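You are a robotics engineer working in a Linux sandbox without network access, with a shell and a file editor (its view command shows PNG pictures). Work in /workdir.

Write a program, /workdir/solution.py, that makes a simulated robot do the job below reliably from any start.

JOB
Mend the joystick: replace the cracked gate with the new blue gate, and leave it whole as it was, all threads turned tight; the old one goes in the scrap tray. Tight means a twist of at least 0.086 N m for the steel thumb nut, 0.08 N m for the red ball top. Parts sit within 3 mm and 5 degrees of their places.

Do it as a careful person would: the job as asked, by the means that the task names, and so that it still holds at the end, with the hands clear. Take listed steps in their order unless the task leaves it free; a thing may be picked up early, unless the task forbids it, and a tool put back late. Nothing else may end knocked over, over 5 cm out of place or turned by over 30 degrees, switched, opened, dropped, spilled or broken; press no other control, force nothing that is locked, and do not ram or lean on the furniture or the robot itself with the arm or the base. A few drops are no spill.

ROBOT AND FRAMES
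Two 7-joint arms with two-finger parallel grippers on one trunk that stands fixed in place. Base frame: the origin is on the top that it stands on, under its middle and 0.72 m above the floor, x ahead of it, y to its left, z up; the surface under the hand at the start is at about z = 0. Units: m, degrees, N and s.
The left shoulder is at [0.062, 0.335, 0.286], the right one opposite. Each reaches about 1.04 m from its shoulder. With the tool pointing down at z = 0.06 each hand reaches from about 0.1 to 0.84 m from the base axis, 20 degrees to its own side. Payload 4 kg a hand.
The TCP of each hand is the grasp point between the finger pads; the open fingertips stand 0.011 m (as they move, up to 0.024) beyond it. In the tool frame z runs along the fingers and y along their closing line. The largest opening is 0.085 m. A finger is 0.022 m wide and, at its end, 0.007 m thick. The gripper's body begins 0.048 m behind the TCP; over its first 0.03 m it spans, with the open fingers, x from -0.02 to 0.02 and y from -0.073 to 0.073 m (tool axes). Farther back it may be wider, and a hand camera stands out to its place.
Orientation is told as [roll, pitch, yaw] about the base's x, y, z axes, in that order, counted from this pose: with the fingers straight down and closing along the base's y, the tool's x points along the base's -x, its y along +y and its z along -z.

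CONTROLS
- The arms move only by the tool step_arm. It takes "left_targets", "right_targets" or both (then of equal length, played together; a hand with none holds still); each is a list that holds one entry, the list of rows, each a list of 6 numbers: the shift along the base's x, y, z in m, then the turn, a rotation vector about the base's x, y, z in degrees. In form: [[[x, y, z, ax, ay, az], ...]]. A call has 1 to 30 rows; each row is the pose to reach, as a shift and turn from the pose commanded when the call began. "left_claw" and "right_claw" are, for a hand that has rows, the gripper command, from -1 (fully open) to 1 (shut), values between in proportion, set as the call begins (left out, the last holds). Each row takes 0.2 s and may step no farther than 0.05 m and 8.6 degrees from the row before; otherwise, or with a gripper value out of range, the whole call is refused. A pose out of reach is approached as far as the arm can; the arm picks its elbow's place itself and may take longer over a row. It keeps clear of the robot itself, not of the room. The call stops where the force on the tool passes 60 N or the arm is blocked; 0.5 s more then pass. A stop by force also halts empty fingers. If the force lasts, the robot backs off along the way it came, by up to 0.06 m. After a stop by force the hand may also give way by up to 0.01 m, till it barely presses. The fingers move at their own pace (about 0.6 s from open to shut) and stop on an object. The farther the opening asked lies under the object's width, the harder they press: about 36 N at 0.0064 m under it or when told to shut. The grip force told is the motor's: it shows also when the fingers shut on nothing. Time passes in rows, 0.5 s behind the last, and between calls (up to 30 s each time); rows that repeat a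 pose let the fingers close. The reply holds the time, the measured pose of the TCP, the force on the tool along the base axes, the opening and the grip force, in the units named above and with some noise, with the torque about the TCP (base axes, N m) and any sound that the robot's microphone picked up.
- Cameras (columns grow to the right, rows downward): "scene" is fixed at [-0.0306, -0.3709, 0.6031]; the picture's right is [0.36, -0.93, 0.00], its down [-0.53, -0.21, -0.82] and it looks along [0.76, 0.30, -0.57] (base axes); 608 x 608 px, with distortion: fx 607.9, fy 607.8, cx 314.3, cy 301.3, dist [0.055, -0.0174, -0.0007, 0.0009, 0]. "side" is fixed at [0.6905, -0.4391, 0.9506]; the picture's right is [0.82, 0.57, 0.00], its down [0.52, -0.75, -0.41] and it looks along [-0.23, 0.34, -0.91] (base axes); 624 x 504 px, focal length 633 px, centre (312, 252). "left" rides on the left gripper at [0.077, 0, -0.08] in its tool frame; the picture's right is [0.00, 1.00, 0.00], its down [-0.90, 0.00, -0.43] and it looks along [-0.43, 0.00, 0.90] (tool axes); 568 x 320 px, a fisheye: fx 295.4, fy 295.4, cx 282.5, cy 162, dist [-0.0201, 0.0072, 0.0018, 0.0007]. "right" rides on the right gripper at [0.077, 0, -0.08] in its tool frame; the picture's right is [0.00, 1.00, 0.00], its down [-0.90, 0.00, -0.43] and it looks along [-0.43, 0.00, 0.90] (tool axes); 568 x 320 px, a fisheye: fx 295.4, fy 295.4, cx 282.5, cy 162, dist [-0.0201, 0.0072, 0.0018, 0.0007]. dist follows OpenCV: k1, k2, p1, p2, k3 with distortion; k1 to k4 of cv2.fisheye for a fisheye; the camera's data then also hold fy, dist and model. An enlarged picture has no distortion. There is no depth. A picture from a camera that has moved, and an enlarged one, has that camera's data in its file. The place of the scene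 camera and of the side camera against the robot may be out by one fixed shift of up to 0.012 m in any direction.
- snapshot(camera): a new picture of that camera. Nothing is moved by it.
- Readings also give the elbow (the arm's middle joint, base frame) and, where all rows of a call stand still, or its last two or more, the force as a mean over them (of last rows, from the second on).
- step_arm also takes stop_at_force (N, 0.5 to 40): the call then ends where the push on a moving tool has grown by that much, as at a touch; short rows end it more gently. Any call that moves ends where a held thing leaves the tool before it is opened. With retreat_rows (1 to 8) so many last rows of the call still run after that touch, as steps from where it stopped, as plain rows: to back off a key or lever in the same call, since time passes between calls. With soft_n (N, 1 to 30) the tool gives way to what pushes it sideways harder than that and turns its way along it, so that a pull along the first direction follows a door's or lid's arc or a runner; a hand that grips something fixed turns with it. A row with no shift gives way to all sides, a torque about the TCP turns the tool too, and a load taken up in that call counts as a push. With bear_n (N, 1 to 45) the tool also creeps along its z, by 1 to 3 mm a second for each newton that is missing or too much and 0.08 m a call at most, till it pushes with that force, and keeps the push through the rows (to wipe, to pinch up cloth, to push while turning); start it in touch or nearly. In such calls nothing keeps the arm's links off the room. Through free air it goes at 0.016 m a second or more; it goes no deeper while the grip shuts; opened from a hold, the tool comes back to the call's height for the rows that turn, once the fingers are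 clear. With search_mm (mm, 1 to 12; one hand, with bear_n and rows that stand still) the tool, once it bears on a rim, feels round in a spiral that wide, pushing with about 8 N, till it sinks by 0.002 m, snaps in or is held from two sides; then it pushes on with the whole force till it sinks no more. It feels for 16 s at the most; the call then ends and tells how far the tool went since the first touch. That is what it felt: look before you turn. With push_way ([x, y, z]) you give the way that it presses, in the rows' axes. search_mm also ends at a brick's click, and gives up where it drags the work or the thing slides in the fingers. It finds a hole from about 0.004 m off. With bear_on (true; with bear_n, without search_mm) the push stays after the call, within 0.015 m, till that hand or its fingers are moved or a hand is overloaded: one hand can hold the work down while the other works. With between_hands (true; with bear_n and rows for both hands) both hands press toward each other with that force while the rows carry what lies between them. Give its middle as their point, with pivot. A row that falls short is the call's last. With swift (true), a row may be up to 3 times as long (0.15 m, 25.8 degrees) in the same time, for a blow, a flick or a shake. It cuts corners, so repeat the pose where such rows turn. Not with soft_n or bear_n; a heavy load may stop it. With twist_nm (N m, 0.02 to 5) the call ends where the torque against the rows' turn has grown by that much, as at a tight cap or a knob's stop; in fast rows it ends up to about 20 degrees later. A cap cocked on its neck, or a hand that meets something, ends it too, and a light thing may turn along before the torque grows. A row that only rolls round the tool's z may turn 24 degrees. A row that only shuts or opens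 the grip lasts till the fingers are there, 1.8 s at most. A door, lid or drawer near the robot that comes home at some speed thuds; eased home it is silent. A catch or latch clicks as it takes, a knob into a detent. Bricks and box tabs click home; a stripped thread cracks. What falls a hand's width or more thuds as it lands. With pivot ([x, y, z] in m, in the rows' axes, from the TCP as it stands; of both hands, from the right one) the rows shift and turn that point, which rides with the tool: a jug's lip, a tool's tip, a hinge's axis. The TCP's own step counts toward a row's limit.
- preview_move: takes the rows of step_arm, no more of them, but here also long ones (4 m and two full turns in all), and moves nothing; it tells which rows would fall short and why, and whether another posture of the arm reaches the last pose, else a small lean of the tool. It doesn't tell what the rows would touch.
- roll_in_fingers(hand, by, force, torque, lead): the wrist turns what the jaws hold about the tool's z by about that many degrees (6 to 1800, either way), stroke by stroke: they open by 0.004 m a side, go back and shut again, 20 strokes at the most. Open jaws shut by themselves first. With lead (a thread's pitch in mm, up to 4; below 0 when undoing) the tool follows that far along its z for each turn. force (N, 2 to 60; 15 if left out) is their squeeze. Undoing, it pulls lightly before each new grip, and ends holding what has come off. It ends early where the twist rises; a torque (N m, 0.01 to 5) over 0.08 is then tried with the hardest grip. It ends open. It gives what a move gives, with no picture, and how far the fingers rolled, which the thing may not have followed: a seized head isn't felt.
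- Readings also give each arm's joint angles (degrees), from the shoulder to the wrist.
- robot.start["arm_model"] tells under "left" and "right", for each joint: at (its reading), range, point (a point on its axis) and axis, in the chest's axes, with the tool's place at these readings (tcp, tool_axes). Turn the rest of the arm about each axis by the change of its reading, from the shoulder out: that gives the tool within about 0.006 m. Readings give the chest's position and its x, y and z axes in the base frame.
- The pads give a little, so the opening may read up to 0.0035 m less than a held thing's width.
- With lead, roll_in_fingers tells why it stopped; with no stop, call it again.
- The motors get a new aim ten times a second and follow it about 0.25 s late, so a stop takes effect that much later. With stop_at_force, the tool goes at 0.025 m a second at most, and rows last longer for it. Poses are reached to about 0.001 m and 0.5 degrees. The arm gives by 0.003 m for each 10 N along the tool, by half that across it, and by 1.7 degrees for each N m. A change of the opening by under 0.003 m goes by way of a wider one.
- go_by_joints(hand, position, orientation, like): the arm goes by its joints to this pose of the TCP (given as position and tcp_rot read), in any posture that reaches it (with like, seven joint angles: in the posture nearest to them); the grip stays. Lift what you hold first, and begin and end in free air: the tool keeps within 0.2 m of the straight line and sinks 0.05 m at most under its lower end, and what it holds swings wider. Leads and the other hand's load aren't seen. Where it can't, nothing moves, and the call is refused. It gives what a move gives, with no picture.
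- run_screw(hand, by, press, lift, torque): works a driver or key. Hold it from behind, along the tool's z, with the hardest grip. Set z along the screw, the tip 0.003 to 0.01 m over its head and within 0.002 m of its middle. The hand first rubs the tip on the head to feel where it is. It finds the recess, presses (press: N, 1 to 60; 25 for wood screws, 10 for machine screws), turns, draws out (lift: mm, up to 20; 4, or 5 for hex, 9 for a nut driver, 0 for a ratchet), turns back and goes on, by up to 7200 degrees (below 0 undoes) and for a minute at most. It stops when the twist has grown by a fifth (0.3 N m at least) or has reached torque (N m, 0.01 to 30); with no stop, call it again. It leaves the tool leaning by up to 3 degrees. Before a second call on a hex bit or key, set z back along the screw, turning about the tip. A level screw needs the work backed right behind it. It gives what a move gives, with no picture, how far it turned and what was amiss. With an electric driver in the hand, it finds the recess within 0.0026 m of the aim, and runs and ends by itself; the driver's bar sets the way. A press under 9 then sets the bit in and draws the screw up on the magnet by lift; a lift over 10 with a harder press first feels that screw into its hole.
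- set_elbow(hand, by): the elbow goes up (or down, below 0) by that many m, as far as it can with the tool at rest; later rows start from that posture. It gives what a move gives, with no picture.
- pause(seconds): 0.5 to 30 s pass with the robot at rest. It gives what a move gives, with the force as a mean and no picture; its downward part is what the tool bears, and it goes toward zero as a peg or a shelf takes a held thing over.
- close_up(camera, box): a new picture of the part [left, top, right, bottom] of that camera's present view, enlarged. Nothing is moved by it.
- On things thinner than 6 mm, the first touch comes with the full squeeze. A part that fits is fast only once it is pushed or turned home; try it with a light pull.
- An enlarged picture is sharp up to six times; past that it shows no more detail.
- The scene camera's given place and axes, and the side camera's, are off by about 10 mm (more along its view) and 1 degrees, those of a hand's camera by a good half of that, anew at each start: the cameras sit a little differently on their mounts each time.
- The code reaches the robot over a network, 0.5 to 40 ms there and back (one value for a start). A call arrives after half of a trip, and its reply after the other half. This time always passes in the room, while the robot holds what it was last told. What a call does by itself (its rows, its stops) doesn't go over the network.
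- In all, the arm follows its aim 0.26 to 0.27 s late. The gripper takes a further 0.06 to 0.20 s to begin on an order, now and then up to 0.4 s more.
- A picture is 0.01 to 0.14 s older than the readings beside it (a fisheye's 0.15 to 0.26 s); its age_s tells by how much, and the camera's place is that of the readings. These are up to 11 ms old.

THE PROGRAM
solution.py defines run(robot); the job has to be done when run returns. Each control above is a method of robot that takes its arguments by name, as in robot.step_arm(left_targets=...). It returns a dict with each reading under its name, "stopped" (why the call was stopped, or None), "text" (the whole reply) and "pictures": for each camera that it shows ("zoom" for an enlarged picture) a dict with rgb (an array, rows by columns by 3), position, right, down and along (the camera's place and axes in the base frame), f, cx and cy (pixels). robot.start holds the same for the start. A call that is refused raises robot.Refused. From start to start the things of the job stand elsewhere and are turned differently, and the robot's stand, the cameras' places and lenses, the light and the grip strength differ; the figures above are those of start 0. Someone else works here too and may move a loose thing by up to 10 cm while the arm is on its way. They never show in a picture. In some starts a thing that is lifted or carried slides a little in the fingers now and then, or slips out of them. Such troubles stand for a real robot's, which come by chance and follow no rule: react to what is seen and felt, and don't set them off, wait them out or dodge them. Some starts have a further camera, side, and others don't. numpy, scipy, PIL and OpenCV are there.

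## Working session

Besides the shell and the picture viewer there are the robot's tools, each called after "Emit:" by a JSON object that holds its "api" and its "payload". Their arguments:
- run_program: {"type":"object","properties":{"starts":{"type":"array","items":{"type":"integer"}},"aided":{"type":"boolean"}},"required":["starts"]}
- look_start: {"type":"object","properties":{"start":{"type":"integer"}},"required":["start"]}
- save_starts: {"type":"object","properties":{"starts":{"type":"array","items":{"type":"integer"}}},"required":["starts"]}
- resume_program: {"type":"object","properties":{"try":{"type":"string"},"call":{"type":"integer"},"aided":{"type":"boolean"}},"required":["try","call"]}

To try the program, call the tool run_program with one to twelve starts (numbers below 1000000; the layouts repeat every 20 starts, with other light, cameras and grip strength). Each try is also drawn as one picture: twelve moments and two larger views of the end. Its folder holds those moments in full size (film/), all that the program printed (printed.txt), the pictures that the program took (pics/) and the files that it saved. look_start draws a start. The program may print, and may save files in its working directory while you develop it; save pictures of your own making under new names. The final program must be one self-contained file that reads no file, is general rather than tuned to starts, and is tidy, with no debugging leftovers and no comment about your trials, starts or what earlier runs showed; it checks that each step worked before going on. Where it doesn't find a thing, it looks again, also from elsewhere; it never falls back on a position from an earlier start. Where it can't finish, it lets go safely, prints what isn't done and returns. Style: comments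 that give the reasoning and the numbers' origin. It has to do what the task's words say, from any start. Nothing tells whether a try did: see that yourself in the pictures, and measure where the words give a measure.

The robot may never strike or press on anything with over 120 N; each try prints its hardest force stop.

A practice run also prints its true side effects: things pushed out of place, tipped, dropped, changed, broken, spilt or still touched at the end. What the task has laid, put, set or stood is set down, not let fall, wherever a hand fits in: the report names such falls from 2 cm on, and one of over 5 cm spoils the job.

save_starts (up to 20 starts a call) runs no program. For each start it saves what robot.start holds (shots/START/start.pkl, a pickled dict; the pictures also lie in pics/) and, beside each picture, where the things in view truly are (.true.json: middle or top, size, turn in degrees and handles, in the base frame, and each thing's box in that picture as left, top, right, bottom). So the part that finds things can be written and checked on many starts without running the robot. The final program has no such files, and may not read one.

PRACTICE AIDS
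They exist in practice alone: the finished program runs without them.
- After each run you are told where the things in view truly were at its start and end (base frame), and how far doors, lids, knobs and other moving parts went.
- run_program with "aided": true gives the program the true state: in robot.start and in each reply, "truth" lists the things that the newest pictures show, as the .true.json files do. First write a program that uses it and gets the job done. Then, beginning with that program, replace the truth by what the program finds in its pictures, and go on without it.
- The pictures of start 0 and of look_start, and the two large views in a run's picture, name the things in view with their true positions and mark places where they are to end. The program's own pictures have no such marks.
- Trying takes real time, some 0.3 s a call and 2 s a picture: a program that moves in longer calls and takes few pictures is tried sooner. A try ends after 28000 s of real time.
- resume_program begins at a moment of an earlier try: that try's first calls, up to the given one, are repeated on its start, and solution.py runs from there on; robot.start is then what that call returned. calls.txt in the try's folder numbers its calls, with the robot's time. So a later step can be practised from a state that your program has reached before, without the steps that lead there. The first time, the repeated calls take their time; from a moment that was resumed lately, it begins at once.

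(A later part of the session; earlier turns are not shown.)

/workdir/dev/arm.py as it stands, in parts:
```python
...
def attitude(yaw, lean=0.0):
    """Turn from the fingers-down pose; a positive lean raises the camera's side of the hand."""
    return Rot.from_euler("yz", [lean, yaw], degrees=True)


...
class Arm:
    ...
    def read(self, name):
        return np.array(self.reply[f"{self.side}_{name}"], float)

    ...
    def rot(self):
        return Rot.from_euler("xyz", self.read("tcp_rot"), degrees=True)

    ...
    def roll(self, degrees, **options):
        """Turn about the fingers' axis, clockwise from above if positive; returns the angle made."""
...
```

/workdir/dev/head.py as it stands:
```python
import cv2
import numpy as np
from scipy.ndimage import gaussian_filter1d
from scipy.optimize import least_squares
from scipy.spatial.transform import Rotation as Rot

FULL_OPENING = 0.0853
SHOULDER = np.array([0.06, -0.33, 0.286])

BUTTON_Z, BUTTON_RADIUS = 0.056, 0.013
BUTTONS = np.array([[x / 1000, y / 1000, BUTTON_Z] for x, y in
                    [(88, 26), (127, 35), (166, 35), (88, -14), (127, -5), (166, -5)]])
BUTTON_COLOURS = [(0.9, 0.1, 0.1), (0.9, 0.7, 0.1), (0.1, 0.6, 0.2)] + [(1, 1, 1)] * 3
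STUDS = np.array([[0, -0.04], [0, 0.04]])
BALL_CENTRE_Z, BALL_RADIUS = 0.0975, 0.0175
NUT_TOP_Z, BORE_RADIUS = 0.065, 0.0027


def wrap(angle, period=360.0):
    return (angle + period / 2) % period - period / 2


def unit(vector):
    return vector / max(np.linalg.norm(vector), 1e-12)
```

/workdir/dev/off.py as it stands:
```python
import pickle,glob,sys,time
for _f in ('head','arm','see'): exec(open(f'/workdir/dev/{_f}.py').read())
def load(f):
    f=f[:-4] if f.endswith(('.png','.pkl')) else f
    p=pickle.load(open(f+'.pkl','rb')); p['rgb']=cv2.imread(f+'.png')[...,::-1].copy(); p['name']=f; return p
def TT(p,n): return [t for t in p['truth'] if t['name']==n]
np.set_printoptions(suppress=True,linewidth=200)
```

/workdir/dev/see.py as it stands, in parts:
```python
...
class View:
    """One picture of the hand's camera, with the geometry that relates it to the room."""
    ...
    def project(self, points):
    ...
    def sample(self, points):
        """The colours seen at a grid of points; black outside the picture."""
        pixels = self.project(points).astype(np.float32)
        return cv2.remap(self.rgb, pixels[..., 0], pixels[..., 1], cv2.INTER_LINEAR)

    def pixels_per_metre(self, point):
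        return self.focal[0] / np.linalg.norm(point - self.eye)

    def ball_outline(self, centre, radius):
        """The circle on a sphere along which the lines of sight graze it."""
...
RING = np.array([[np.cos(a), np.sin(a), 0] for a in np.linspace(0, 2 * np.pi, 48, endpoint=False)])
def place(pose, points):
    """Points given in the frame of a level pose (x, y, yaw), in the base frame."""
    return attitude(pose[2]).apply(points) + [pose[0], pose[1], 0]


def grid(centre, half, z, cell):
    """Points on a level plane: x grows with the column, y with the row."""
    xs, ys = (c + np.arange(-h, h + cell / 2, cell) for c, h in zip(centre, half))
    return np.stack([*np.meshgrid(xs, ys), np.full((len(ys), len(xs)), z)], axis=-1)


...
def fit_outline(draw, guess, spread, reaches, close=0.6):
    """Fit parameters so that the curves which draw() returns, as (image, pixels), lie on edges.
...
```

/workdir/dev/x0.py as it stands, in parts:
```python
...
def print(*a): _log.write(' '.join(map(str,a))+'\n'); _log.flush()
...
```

View /workdir/pics/m1.png

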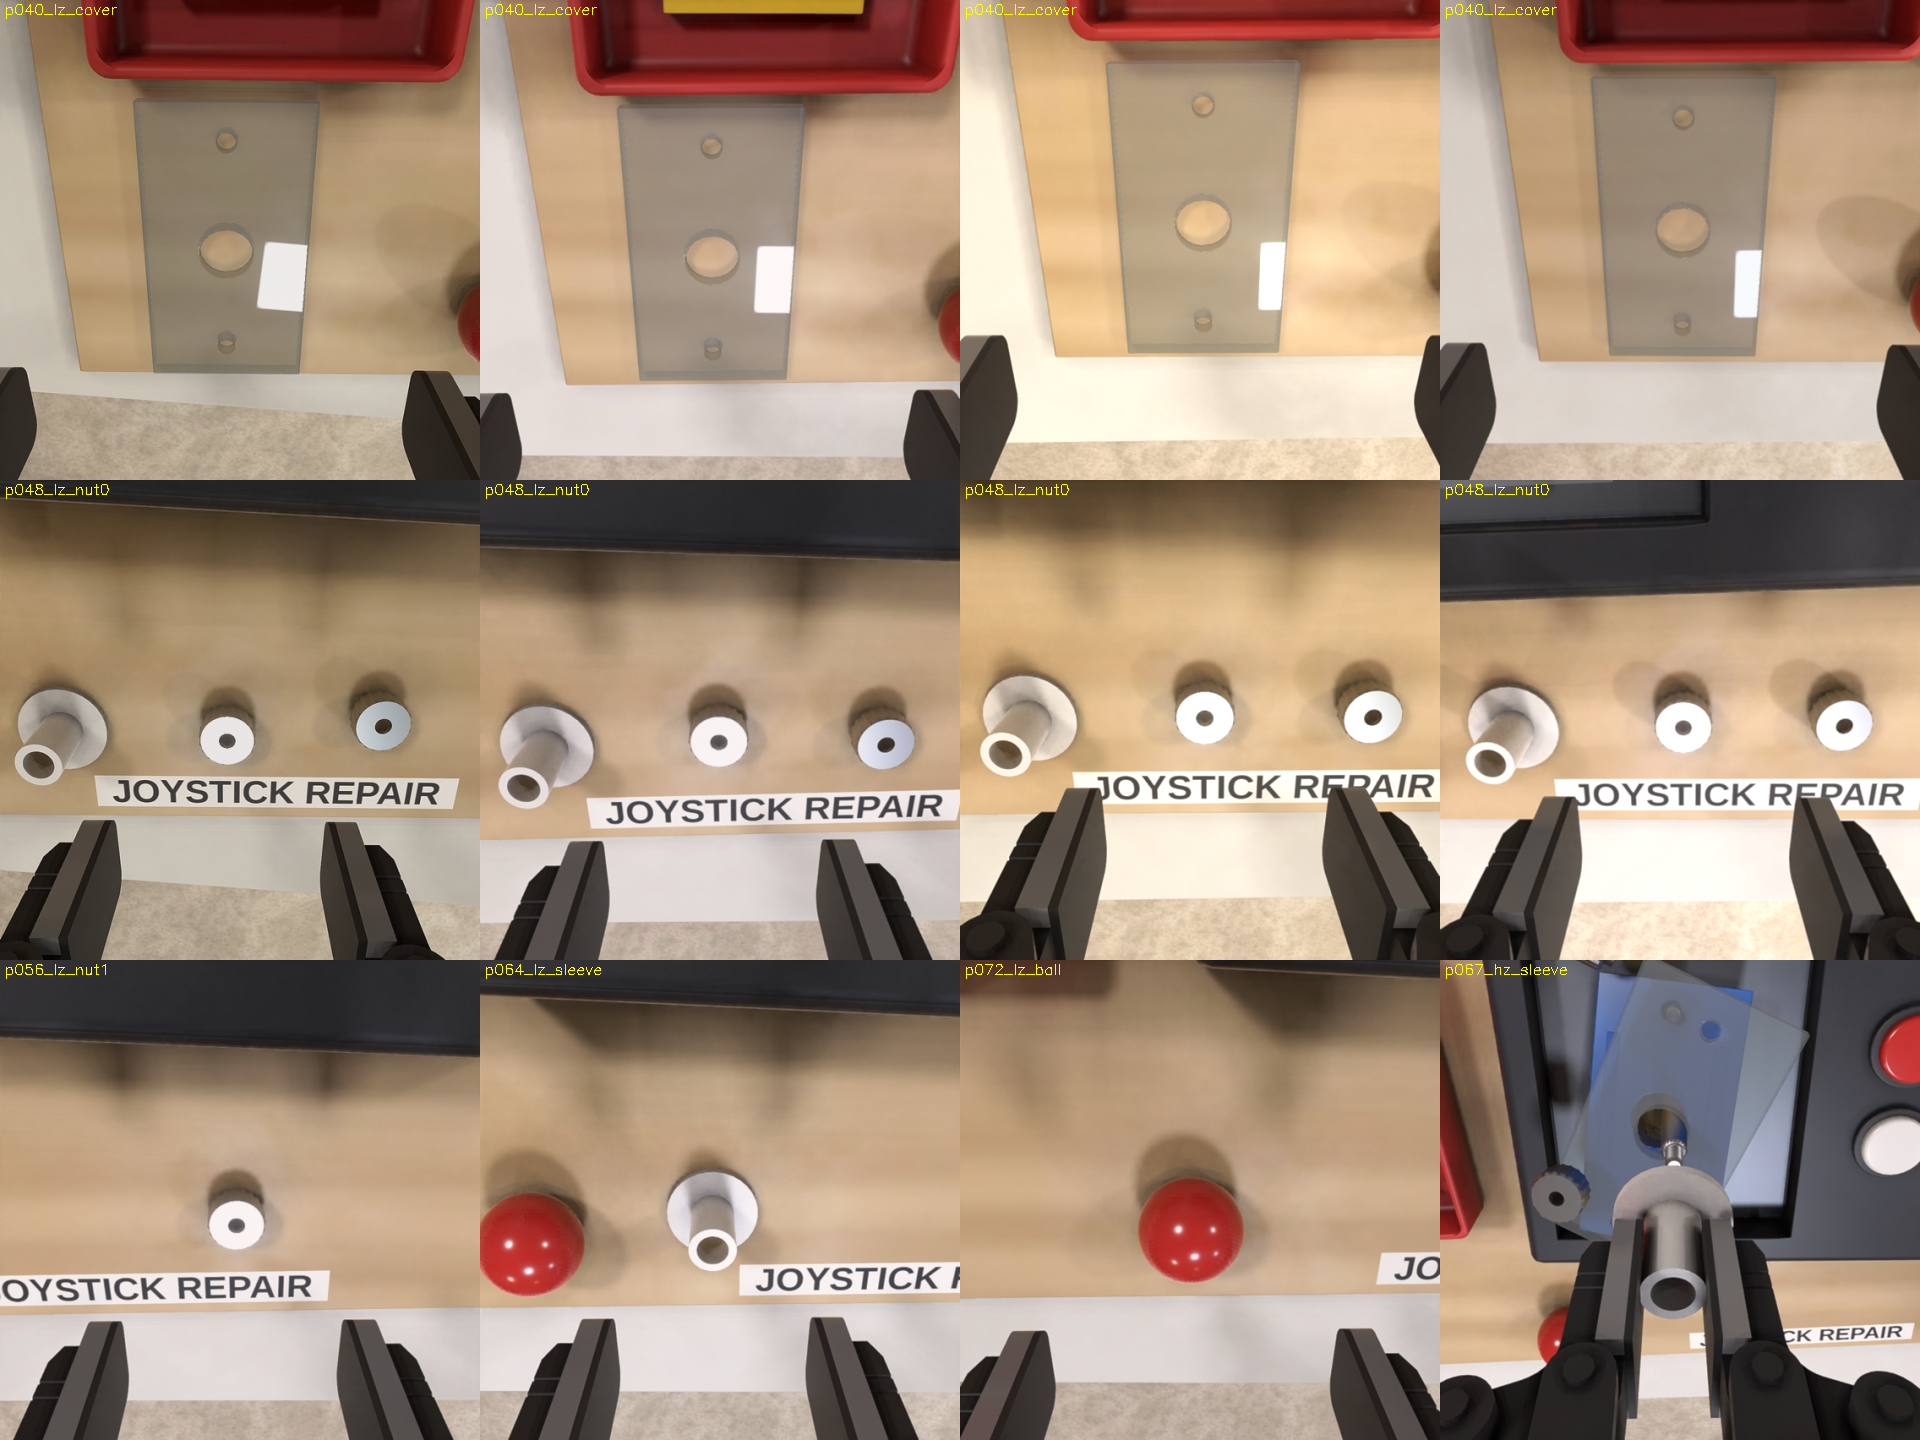

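View /workdir/pics/m2.png

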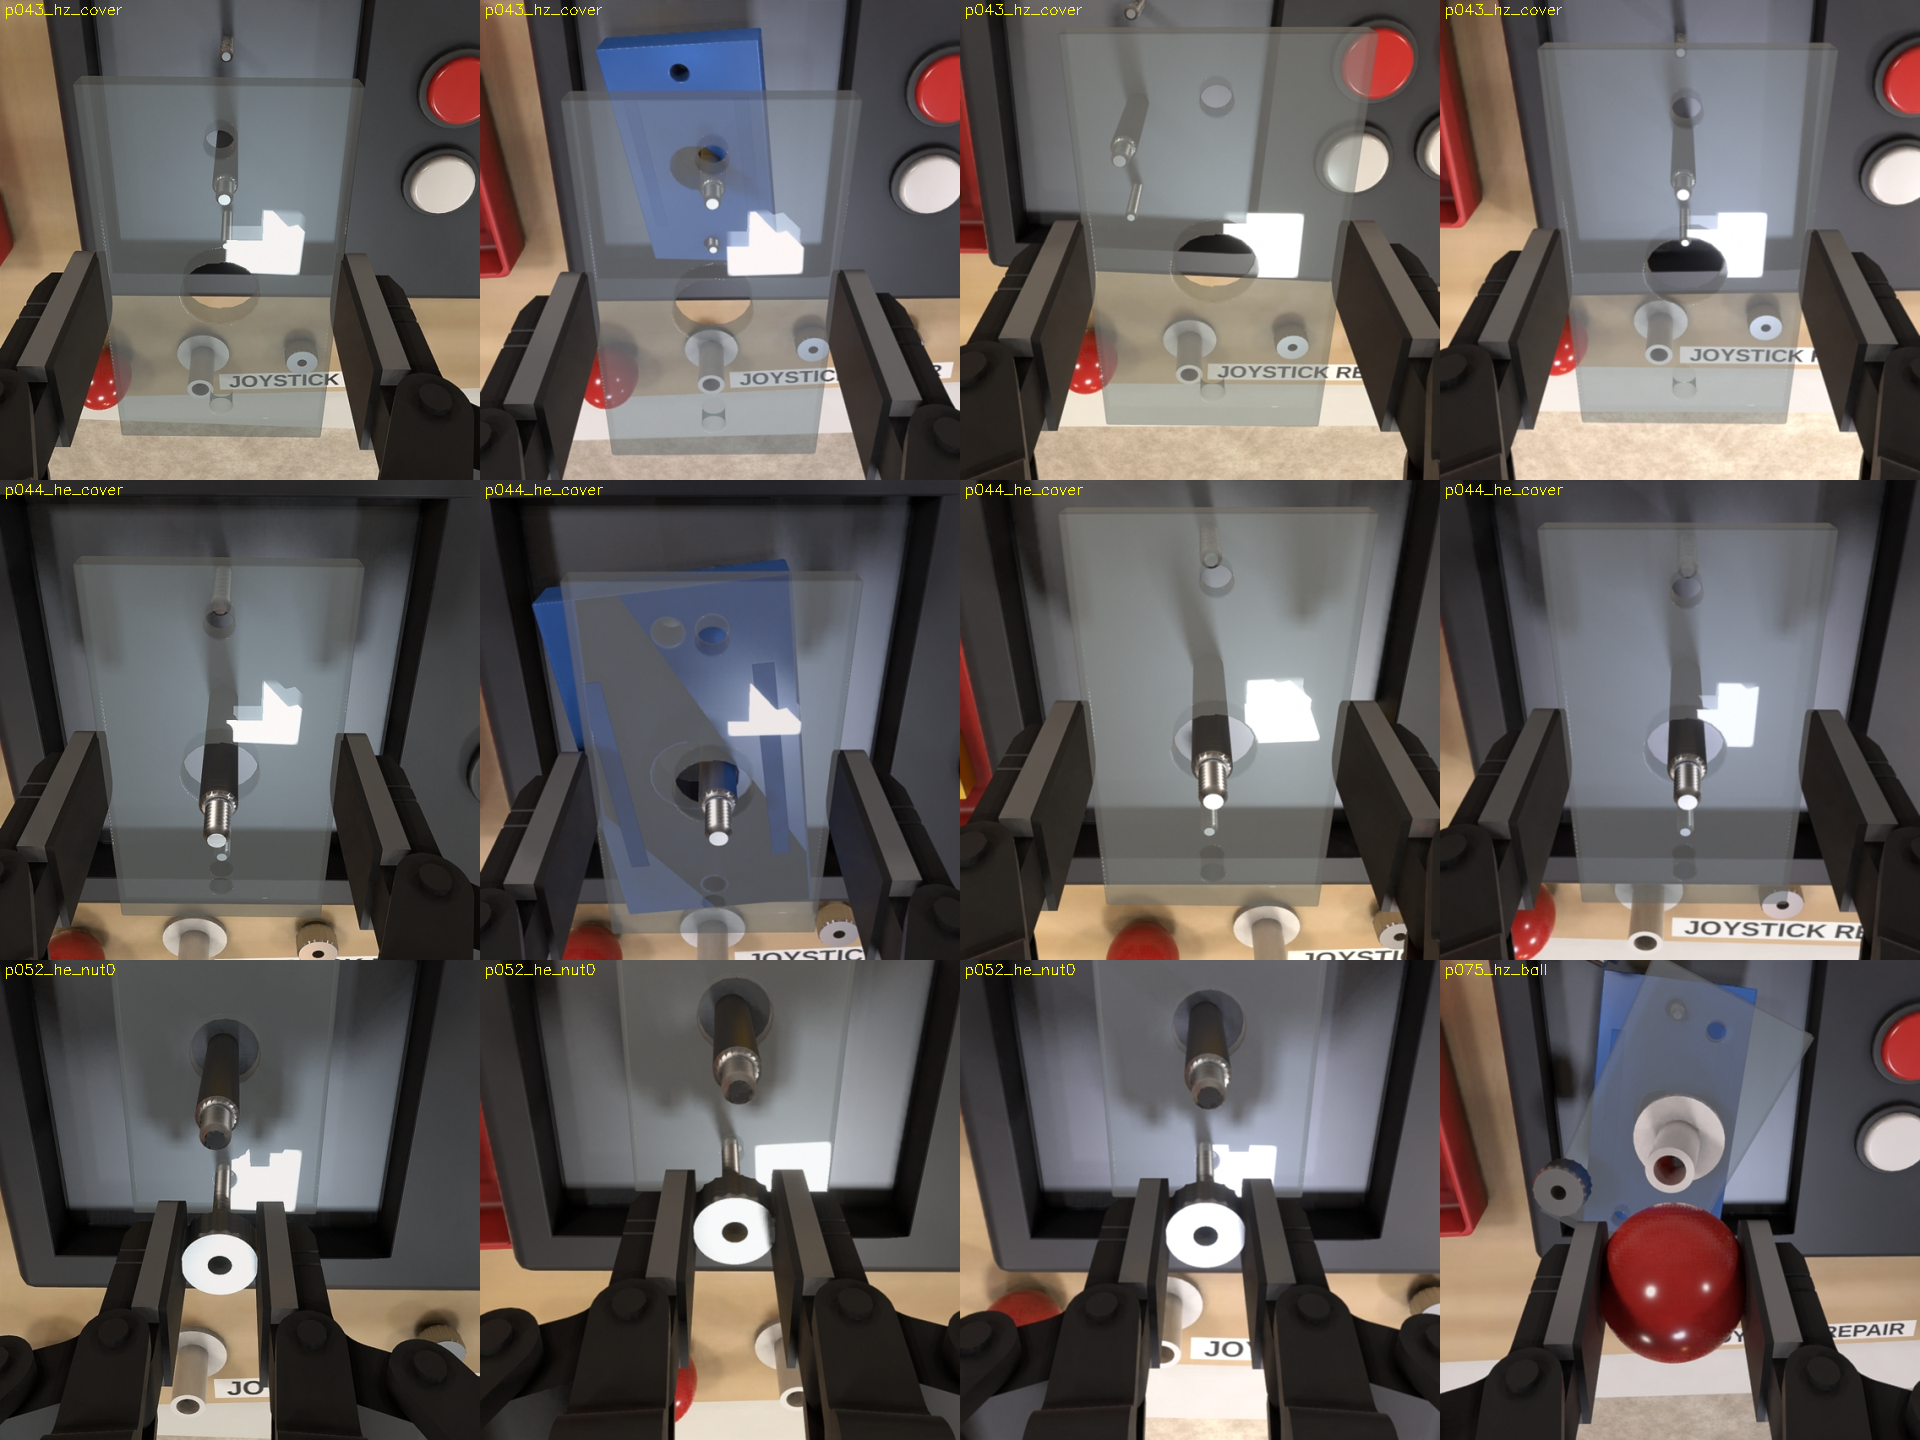

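```bash
cd /workdir && cat > dev/things.py <<'EOF'
# --------------------------------------------------------------------------- loose things

def circle(radius, y=0.0):
    return RING[:, :2] * radius + [0, y]


def oblong(width, length):
    """Points round a rectangle, anticlockwise like those of a circle."""
    corners = np.array([[-1, -1], [1, -1], [1, 1], [-1, 1]]) * [width / 2, length / 2]
    return np.concatenate([np.linspace(a, b, 26)[1:-1]
                           for a, b in zip(corners, np.roll(corners, -1, axis=0))])


def outward(outline):
    tangents = np.roll(outline, -1, axis=0) - np.roll(outline, 1, axis=0)
    return tangents[:, ::-1] * [1, -1] / np.linalg.norm(tangents, axis=1, keepdims=True)


class Thing:
    """Something that the camera can find. Its origin is the middle of its underside.

    Each edge is (outline, low, high, side): a wall between two heights, facing out (1) or into
    a hole (-1). A thing with a tint must show that colour."""

    def __init__(self, name, size, edges, tint=None, rests_at=BOARD_Z, round_=False):
        self.name, self.size, self.edges, self.tint = name, np.array(size), edges, tint
        self.rests_at, self.round = rests_at, round_
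        self.at, self.yaw = None, 0.0

    @property
    def pose(self):
        return np.array([*self.at[:2], self.yaw])

    def curves(self, view, at, rot):
        """Where its edges show: of a wall that faces the camera the foot, else the top."""
        if self.name == "ball":
            centre = at + rot.apply([0, 0, self.size[2] - BALL_RADIUS])
            return [view.project(view.ball_outline(centre, BALL_RADIUS))]
        eye, curves = rot.inv().apply(view.eye - at)[:2], []
        for outline, low, high, side in self.edges:
            facing = side * np.sum((eye - outline) * outward(outline), axis=1) > 0
            points = np.column_stack([outline, np.where(facing, low, high)])
            curves.append(view.project(at + rot.apply(points)))
        return curves

    def fit(self, view, posed, guess, spread, reach):
        """Fit its edges; posed(x) gives its place and turn for the parameters x."""
        image = view.rgb if self.tint is None else self.tint(view.rgb)
        sides = [1 if self.tint is None else edge[3] for edge in self.edges]
        images = [image * side for side in sides]
        scale = view.pixels_per_metre(posed(guess)[0])
        reaches = [max(reach * scale * share, 1.5) for share in (1, 0.6, 0.3, 0.1)]
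        return fit_outline(lambda x: list(zip(images, self.curves(view, *posed(x)))),
                           guess, spread, reaches, close=max(0.7, 0.0004 * scale))

    def has_its_colour(self, view, at, yaw):
        if self.tint is None:
            return True
        inside = oblong(*self.size[:2] * 0.6)
        points = place([*at[:2], yaw], np.column_stack([inside, 0 * inside[:, 0]]))
        rgb = view.sample(points[None] + [0, 0, at[2] + self.size[2] / 2])[0]
        return np.percentile(self.tint(rgb) / (rgb.max(axis=1) + 1), 70) > 0.25

    def candidates(self, view, around, half, z, count):
        """Level poses where the directions of the picture's edges best match its outlines."""
        cell = float(np.clip(self.size[1] / 60, 0.001, 0.004))
        height = self.size[2] - BALL_RADIUS if self.name == "ball" else self.edges[0][2]
        points = grid(around, half, z + height, cell)
        image = view.sample(points)
        image = image if self.tint is None else self.tint(image)[..., None]
        gy, gx = np.gradient(gaussian_filter(image, (0.8, 0.8, 0)), axis=(0, 1))
        # Doubled angles ignore which side is brighter; weak edges count less, strong ones alike.
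        field = ((gx + 1j * gy) ** 2).sum(axis=2) / ((gx ** 2 + gy ** 2).sum(axis=2) + 5.0 ** 2)
        outlines = [edge[0] for edge in self.edges if edge[2] == self.edges[0][2]]
        marks = np.concatenate(outlines) @ [1, 1j] / cell
        normals = np.concatenate([outward(outline) for outline in outlines]) @ [1, 1j]
        radius = int(np.abs(marks).max()) + 2
        turns, scores = [0] if self.round else np.arange(-90, 90, 2.0), []
        for turn in turns:
            spin = np.exp(1j * np.radians(turn))
            stamp = np.zeros((2 * radius + 1,) * 2, complex)
            spots = np.round(marks * spin) + radius * (1 + 1j)
            np.add.at(stamp, (spots.imag.astype(int), spots.real.astype(int)), (normals * spin) ** 2)
            scores.append(sum(cv2.filter2D(part(field).astype(np.float32), -1, part(stamp),
                                           borderType=cv2.BORDER_CONSTANT)
                              for part in (np.real, np.imag)) / len(marks))
        best, turn_at = np.max(scores, axis=0), np.argmax(scores, axis=0)
        peaks = np.argwhere((best == maximum_filter(best, 9)) & (best > 0.2))
        peaks = sorted(map(tuple, peaks), key=lambda peak: -best[peak])[:count]
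        return [np.array([*points[peak][:2], turns[turn_at[peak]]]) for peak in peaks]

    def fit_lying(self, view, pose, z, reach):
        """The level pose near this one that fits the picture, and the share of edges that agree."""
        def posed(x):
            return np.array([x[0], x[1], z]), attitude(x[2])

        pose, share = self.fit(view, posed, pose, [reach, reach, 0.1 if self.round else 3], reach)
        return pose, share * self.has_its_colour(view, posed(pose)[0], pose[2])


def plate_edges(width, length, height):
    return [(oblong(width, length), 0, height, 1), (circle(0.0105), 0, height, -1)]


def yellowness(rgb):
    return rgb[..., 1] - rgb[..., 2] - np.abs(rgb[..., 0] - rgb[..., 1])
EOF
sed -i 's/^from scipy.ndimage import gaussian_filter1d/from scipy.ndimage import gaussian_filter, gaussian_filter1d, maximum_filter/; s/^BUTTON_Z, BUTTON_RADIUS/BOARD_Z = 0.007\nBUTTON_Z, BUTTON_RADIUS/' dev/head.py
sed -i "s/('head','arm','see')/('head','arm','see','things')/" dev/off.py
cat > dev/t5.py <<'EOF'
exec(open('dev/off.py').read())
import re
TH={'joystick repair board':Thing('board',(0.6,0.3,0.007),[(oblong(0.6,0.3),0,0.007,1)],rests_at=0),
'scrap tray':Thing('tray',(0.1,0.14,0.025),[(oblong(0.1,0.14),0,0.025,1)],redness),
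'blue gate':Thing('new',(0.054,0.1,0.01),plate_edges(0.054,0.1,0.01),blueness,0.015),
'cracked gate':Thing('old',(0.054,0.1,0.01),plate_edges(0.054,0.1,0.01),yellowness,0.011),
'clear gate cover':Thing('cover',(0.058,0.106,0.006),plate_edges(0.058,0.106,0.006)),
'red ball top':Thing('ball',(0.035,0.035,0.032),[(circle(0.0175),0,0,1)],redness,round_=True),
'steel thumb nut':Thing('nut',(0.02,0.02,0.012),[(circle(0.0097),0.012,0.012,1),(circle(0.0027),0.012,0.012,-1)],round_=True),
'white dust sleeve':Thing('sleeve',(0.032,0.032,0.028),[(circle(0.0078),0.028,0.028,1),(circle(0.0052),0.028,0.028,-1),(circle(0.016),0.002,0.002,1)],round_=True)}
def mount_of(st):
    return load(sorted(glob.glob(f'{st}/p*_c.pkl'))[0])['mount']
if __name__=='__main__':
  for name in sys.argv[1].split(','):
    tn=[k for k in TH if TH[k].name==name][0]; t=TH[tn]
    for f in sys.argv[2:]:
        p=load(f); v=View(p,mount_of(f.rsplit('/',1)[0])); T=TT(p,tn)
        if not T: continue
        t0=time.time(); c=min(T,key=lambda q:np.linalg.norm(q['centre'][:2]-p['tcp'][:2]))
        res=[t.fit_lying(v,q,t.rests_at,0.004) for q in t.candidates(v,c['centre'][:2],(0.4,0.28) if name=='board' else (0.2,0.2),t.rests_at,5)]
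        out=''
        for pose,sh in res:
            c=min(T,key=lambda q:np.linalg.norm(q['centre'][:2]-pose[:2])); d=(pose[:2]-c['centre'][:2])*1000
            out+=(f" [{d[0]:.1f} {d[1]:.1f} {0 if t.round else wrap(pose[2]-c['yaw'],180):.1f} s{sh:.2f}]" if np.linalg.norm(d)<6 else f' x{sh:.2f}')
        print(name,f[9:-4],out,'%.1fs'%(time.time()-t0))
EOF
R=runs/012_start4?; python3 dev/t5.py board,tray,new $R/p*_o.png $R/p*_o2.png;  python3 dev/t5.py old,cover,ball,nut,sleeve $R/p*_o2.png; python3 dev/t5.py cover $R/p*_{l,lz}_cover.png;  python3 dev/t5.py nut $R/p*_{l,lz}_nut?.png; python3 dev/t5.py sleeve $R/p*_{d,l,lz}_sleeve.png; python3 dev/t5.py ball $R/p*_{d,l,lz}_ball.png; python3 dev/t5.py new $R/p*_b{,2}.png; python3 dev/t5.py old,tray $R/p*_d_old.png
```

```text
board start40/p001_o  [-0.4 -0.2 -0.1 s0.84] x0.27 x0.40 x0.40 x0.31 1.1s
board start45/p001_o  [-0.3 0.6 0.3 s0.86] x0.35 x0.56 x0.49 x0.46 0.9s
board start48/p001_o  [1.3 -0.1 0.3 s0.80] x0.64 x0.51 x0.51 x0.51 0.9s
board start49/p001_o  [-0.2 0.7 0.5 s0.68] x0.61 x0.18 x0.28 x0.51 0.9s
board start40/p029_o2  [0.7 -0.2 -0.2 s0.85] x0.28 x0.43 x0.38 x0.34 0.9s
board start45/p029_o2  [-0.4 -0.3 0.3 s0.82] x0.29 x0.36 x0.29 x0.22 0.9s
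board start48/p029_o2  [0.8 0.0 0.2 s0.86] x0.31 x0.55 x0.35 x0.43 0.9s
board start49/p029_o2  [0.1 -0.3 0.4 s0.76] x0.58 x0.14 x0.42 x0.41 0.9s
tray start40/p001_o  [-2.2 0.1 -0.0 s0.68] x0.28 x0.00 x0.00 x0.22 0.6s
tray start45/p001_o  [-3.6 0.3 0.5 s0.51] x0.20 x0.25 x0.56 x0.00 0.6s
tray start48/p001_o  [-3.5 -0.3 0.3 s0.49] x0.65 x0.43 x0.10 x0.22 0.6s
tray start49/p001_o  [-2.7 -0.0 0.4 s0.54] x0.19 x0.21 x0.19 x0.00 0.6s
tray start40/p029_o2  [-0.7 -0.1 -0.0 s0.55] x0.44 x0.00 x0.00 x0.00 0.6s
tray start45/p029_o2  [-1.8 0.3 0.5 s0.49] x0.22 x0.40 x0.00 x0.44 0.6s
tray start48/p029_o2  [-2.4 -0.1 0.6 s0.49] x0.61 x0.04 x0.26 x0.27 0.6s
tray start49/p029_o2  [-2.7 -0.4 0.6 s0.65] x0.00 x0.00 x0.18 x0.26 0.7s
new start40/p001_o  [0.7 0.1 0.1 s0.74] x0.00 x0.24 x0.00 x0.26 0.9s
new start45/p001_o  [0.8 0.5 0.6 s0.79] x0.00 x0.22 x0.27 x0.26 0.8s
new start48/p001_o  [2.3 0.5 0.6 s0.76] x0.00 x0.24 x0.00 x0.26 0.8s
new start49/p001_o  [1.3 0.6 0.2 s0.77] x0.00 x0.19 x0.28 x0.00 0.8s
new start40/p029_o2  [0.5 0.3 -0.1 s0.84] x0.00 x0.13 x0.00 x0.33 0.8s
new start45/p029_o2  [-0.1 0.7 0.6 s0.87] x0.00 x0.00 x0.26 x0.22 0.8s
new start48/p029_o2  [2.4 0.6 0.1 s0.85] x0.00 x0.29 x0.25 x0.25 0.8s
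new start49/p029_o2  [1.7 0.4 0.1 s0.53] x0.00 x0.00 x0.16 x0.26 0.8s
old start40/p029_o2  [-1.4 0.1 0.3 s0.89] x0.38 x0.40 x0.31 x0.31 0.8s
old start45/p029_o2  [-1.4 -0.1 -0.4 s0.94] x0.40 x0.35 x0.44 x0.42 0.8s
old start48/p029_o2  [-0.5 0.5 0.6 s0.90] x0.28 x0.20 x0.42 x0.26 0.8s
old start49/p029_o2  [-0.6 0.2 -0.1 s0.97] x0.31 x0.26 x0.44 x0.45 0.8s
cover start40/p029_o2  x0.24 x0.24 x0.35 x0.13 x0.33 1.0s
cover start45/p029_o2  x0.31 x0.32 x0.24 x0.42 x0.31 1.0s
cover start48/p029_o2  x0.26 x0.35 x0.36 x0.34 x0.29 1.0s
cover start49/p029_o2  x0.31 x0.26 x0.36 x0.37 x0.15 1.1s
ball start40/p029_o2  [-0.0 -0.7 0.0 s0.81] x0.00 x0.23 x0.29 x0.25 0.3s
ball start45/p029_o2  [-1.0 -0.8 0.0 s0.31] x0.00 x0.19 x0.23 x0.00 0.2s
ball start48/p029_o2  [-0.1 -0.8 0.0 s0.29] x0.00 x0.00 x0.00 x0.19 0.2s
ball start49/p029_o2  [0.0 -0.5 0.0 s0.31] x0.00 x0.00 x0.23 x0.25 0.2s
nut start40/p029_o2  x0.61 x0.32 x0.33 x0.65 x0.38 0.2s
nut start45/p029_o2  [-0.6 -0.4 0.0 s0.93] x0.20 x0.79 x0.49 x0.22 0.2s
nut start48/p029_o2  [1.0 0.2 0.0 s0.99] [0.7 -0.1 0.0 s0.89] x0.17 x0.76 x0.52 0.2s
nut start49/p029_o2  [-0.2 -0.2 0.0 s1.00] x0.23 x0.74 x0.52 x0.44 0.2s
sleeve start40/p029_o2  [-0.4 -1.0 0.0 s0.56] x0.04 x0.33 x0.22 x0.14 0.2s
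sleeve start45/p029_o2  x0.27 [0.1 -1.2 0.0 s0.60] x0.03 x0.35 x0.19 0.2s
sleeve start48/p029_o2  x0.26 x0.05 [0.4 -0.0 0.0 s0.54] x0.26 x0.24 0.2s
sleeve start49/p029_o2  x0.08 x0.24 [0.5 -0.4 0.0 s0.58] x0.20 x0.17 0.2s
cover start40/p039_l_cover  [-0.1 -0.3 -0.1 s0.40] x0.14 x0.17 x0.22 x0.22 1.1s
cover start45/p039_l_cover  [-0.5 -2.0 0.0 s0.76] x0.32 x0.15 x0.26 x0.19 1.1s
cover start48/p039_l_cover  [-0.1 -0.7 0.2 s0.74] x0.27 x0.35 x0.22 x0.19 0.9s
cover start49/p039_l_cover  [-0.5 -0.9 -0.0 s0.50] x0.13 x0.15 x0.36 x0.13 0.8s
cover start40/p040_lz_cover  [0.3 -1.1 0.0 s0.64] x0.37 x0.36 x0.35 x0.31 0.9s
cover start45/p040_lz_cover  [-0.1 -2.4 0.0 s0.78] x0.22 x0.27 x0.30 x0.28 1.1s
cover start48/p040_lz_cover  [0.1 -1.2 0.3 s0.62] x0.36 x0.35 x0.42 x0.30 1.0s
cover start49/p040_lz_cover  [-0.0 -1.5 0.1 s0.60] x0.49 x0.34 x0.36 x0.24 1.2s
nut start40/p047_l_nut0  [0.3 0.2 0.0 s0.92] [-0.2 -0.2 0.0 s0.75] x0.28 x0.23 x0.09 0.3s
nut start45/p047_l_nut0  [-0.3 -0.3 0.0 s0.80] [-0.3 -0.4 0.0 s0.74] x0.29 x0.23 x0.33 0.3s
nut start45/p055_l_nut1  [-0.5 -0.1 0.0 s0.88] x0.00 x0.47 x0.25 x0.43 0.3s
nut start48/p047_l_nut0  [0.2 0.8 0.0 s0.80] [-0.1 0.5 0.0 s0.85] x0.20 x0.34 x0.16 0.3s
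nut start49/p047_l_nut0  [-0.3 0.3 0.0 s0.85] [-0.4 0.3 0.0 s0.75] x0.00 x0.33 x0.18 0.2s
nut start40/p048_lz_nut0  [0.6 -0.1 0.0 s0.56] [0.0 -0.5 0.0 s0.50] x0.38 x0.43 x0.41 0.3s
nut start45/p048_lz_nut0  [0.0 -0.8 0.0 s0.50] [-0.0 -0.7 0.0 s0.59] x0.41 x0.47 x0.39 0.3s
nut start45/p056_lz_nut1  [-0.1 -0.6 0.0 s0.64] x0.39 x0.44 x0.51 x0.32 0.1s
nut start48/p048_lz_nut0  [0.2 0.2 0.0 s0.59] [0.5 0.4 0.0 s0.52] x0.43 x0.35 x0.33 0.2s
nut start49/p048_lz_nut0  [-0.1 -0.0 0.0 s0.60] [0.0 -0.1 0.0 s0.78] x0.53 x0.43 x0.40 0.1s
sleeve start40/p014_d_sleeve  [0.3 -0.5 0.0 s0.69] x0.07 x0.22 x0.18 x0.31 0.3s
sleeve start45/p014_d_sleeve  [0.1 -0.6 0.0 s0.68] x0.12 x0.22 x0.25 x0.29 0.3s
sleeve start48/p014_d_sleeve  [-0.2 0.4 0.0 s0.62] x0.05 x0.30 x0.18 x0.19 0.3s
sleeve start49/p014_d_sleeve  [0.3 -0.2 0.0 s0.66] x0.08 x0.16 x0.20 x0.17 0.4s
sleeve start45/p063_l_sleeve  [0.0 -0.1 0.0 s0.71] x0.12 x0.33 x0.31 x0.21 0.3s
sleeve start45/p064_lz_sleeve  [0.3 -0.4 0.0 s0.69] x0.34 x0.23 x0.32 x0.34 0.3s
ball start40/p010_d_ball  [-0.2 -0.2 0.0 s0.58] x0.10 x0.08 x0.08 x0.00 0.3s
ball start45/p010_d_ball  [-0.3 -0.6 0.0 s0.54] x0.08 x0.00 x0.04 0.2s
ball start48/p010_d_ball  [0.5 -0.3 0.0 s0.48] x0.10 x0.00 0.2s
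ball start49/p010_d_ball  [-0.2 0.2 0.0 s0.27] x0.10 x0.00 0.2s
ball start45/p071_l_ball  [-0.7 -0.9 0.0 s0.48] x0.10 x0.00 x0.08 0.2s
ball start45/p072_lz_ball  [-0.4 -1.1 0.0 s1.00] x0.00 0.2s
new start40/p030_b  [-0.6 0.3 -0.1 s0.74] x0.25 x0.01 x0.25 x0.22 1.5s
new start45/p030_b  [-0.5 0.6 0.3 s0.69] x0.28 x0.24 x0.08 x0.25 1.3s
new start48/p030_b  [0.8 0.9 0.3 s0.75] x0.03 x0.26 x0.03 x0.25 1.2s
new start49/p030_b  [0.0 0.3 0.4 s0.67] x0.26 x0.24 x0.00 x0.26 1.2s
new start40/p031_b2  [-0.8 0.2 -0.0 s0.85] x0.00 x0.26 x0.00 x0.28 1.1s
new start45/p031_b2  [-0.6 0.5 0.3 s0.82] x0.00 x0.24 x0.00 x0.00 1.1s
new start48/p031_b2  [0.5 0.8 0.3 s0.85] x0.00 x0.26 x0.00 x0.26 1.1s
new start49/p031_b2  [-0.4 0.4 0.4 s0.85] x0.00 x0.26 x0.00 x0.26 1.2s
old start40/p028_d_old  [-0.4 0.1 0.2 s0.78] x0.00 x0.31 x0.42 x0.00 1.1s
old start45/p028_d_old  [-0.3 -0.5 -0.2 s0.77] x0.00 x0.44 x0.00 x0.31 1.1s
old start48/p028_d_old  [-0.0 0.6 0.2 s0.78] x0.00 x0.43 x0.42 x0.28 0.9s
old start49/p028_d_old  [0.0 -0.2 0.0 s0.69] x0.00 x0.27 x0.44 x0.29 1.0s
tray start40/p028_d_old  [0.6 -0.7 -0.1 s0.33] x0.10 x0.12 x0.00 x0.00 0.8s
tray start45/p028_d_old  [0.1 -0.4 0.1 s0.25] x0.06 x0.10 x0.28 x0.00 0.9s
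tray start48/p028_d_old  [0.3 0.2 0.4 s0.27] x0.03 x0.20 x0.43 x0.43 0.8s
tray start49/p028_d_old  [-0.6 -0.2 0.5 s0.23] x0.02 x0.19 x0.45 x0.43 0.8s
```

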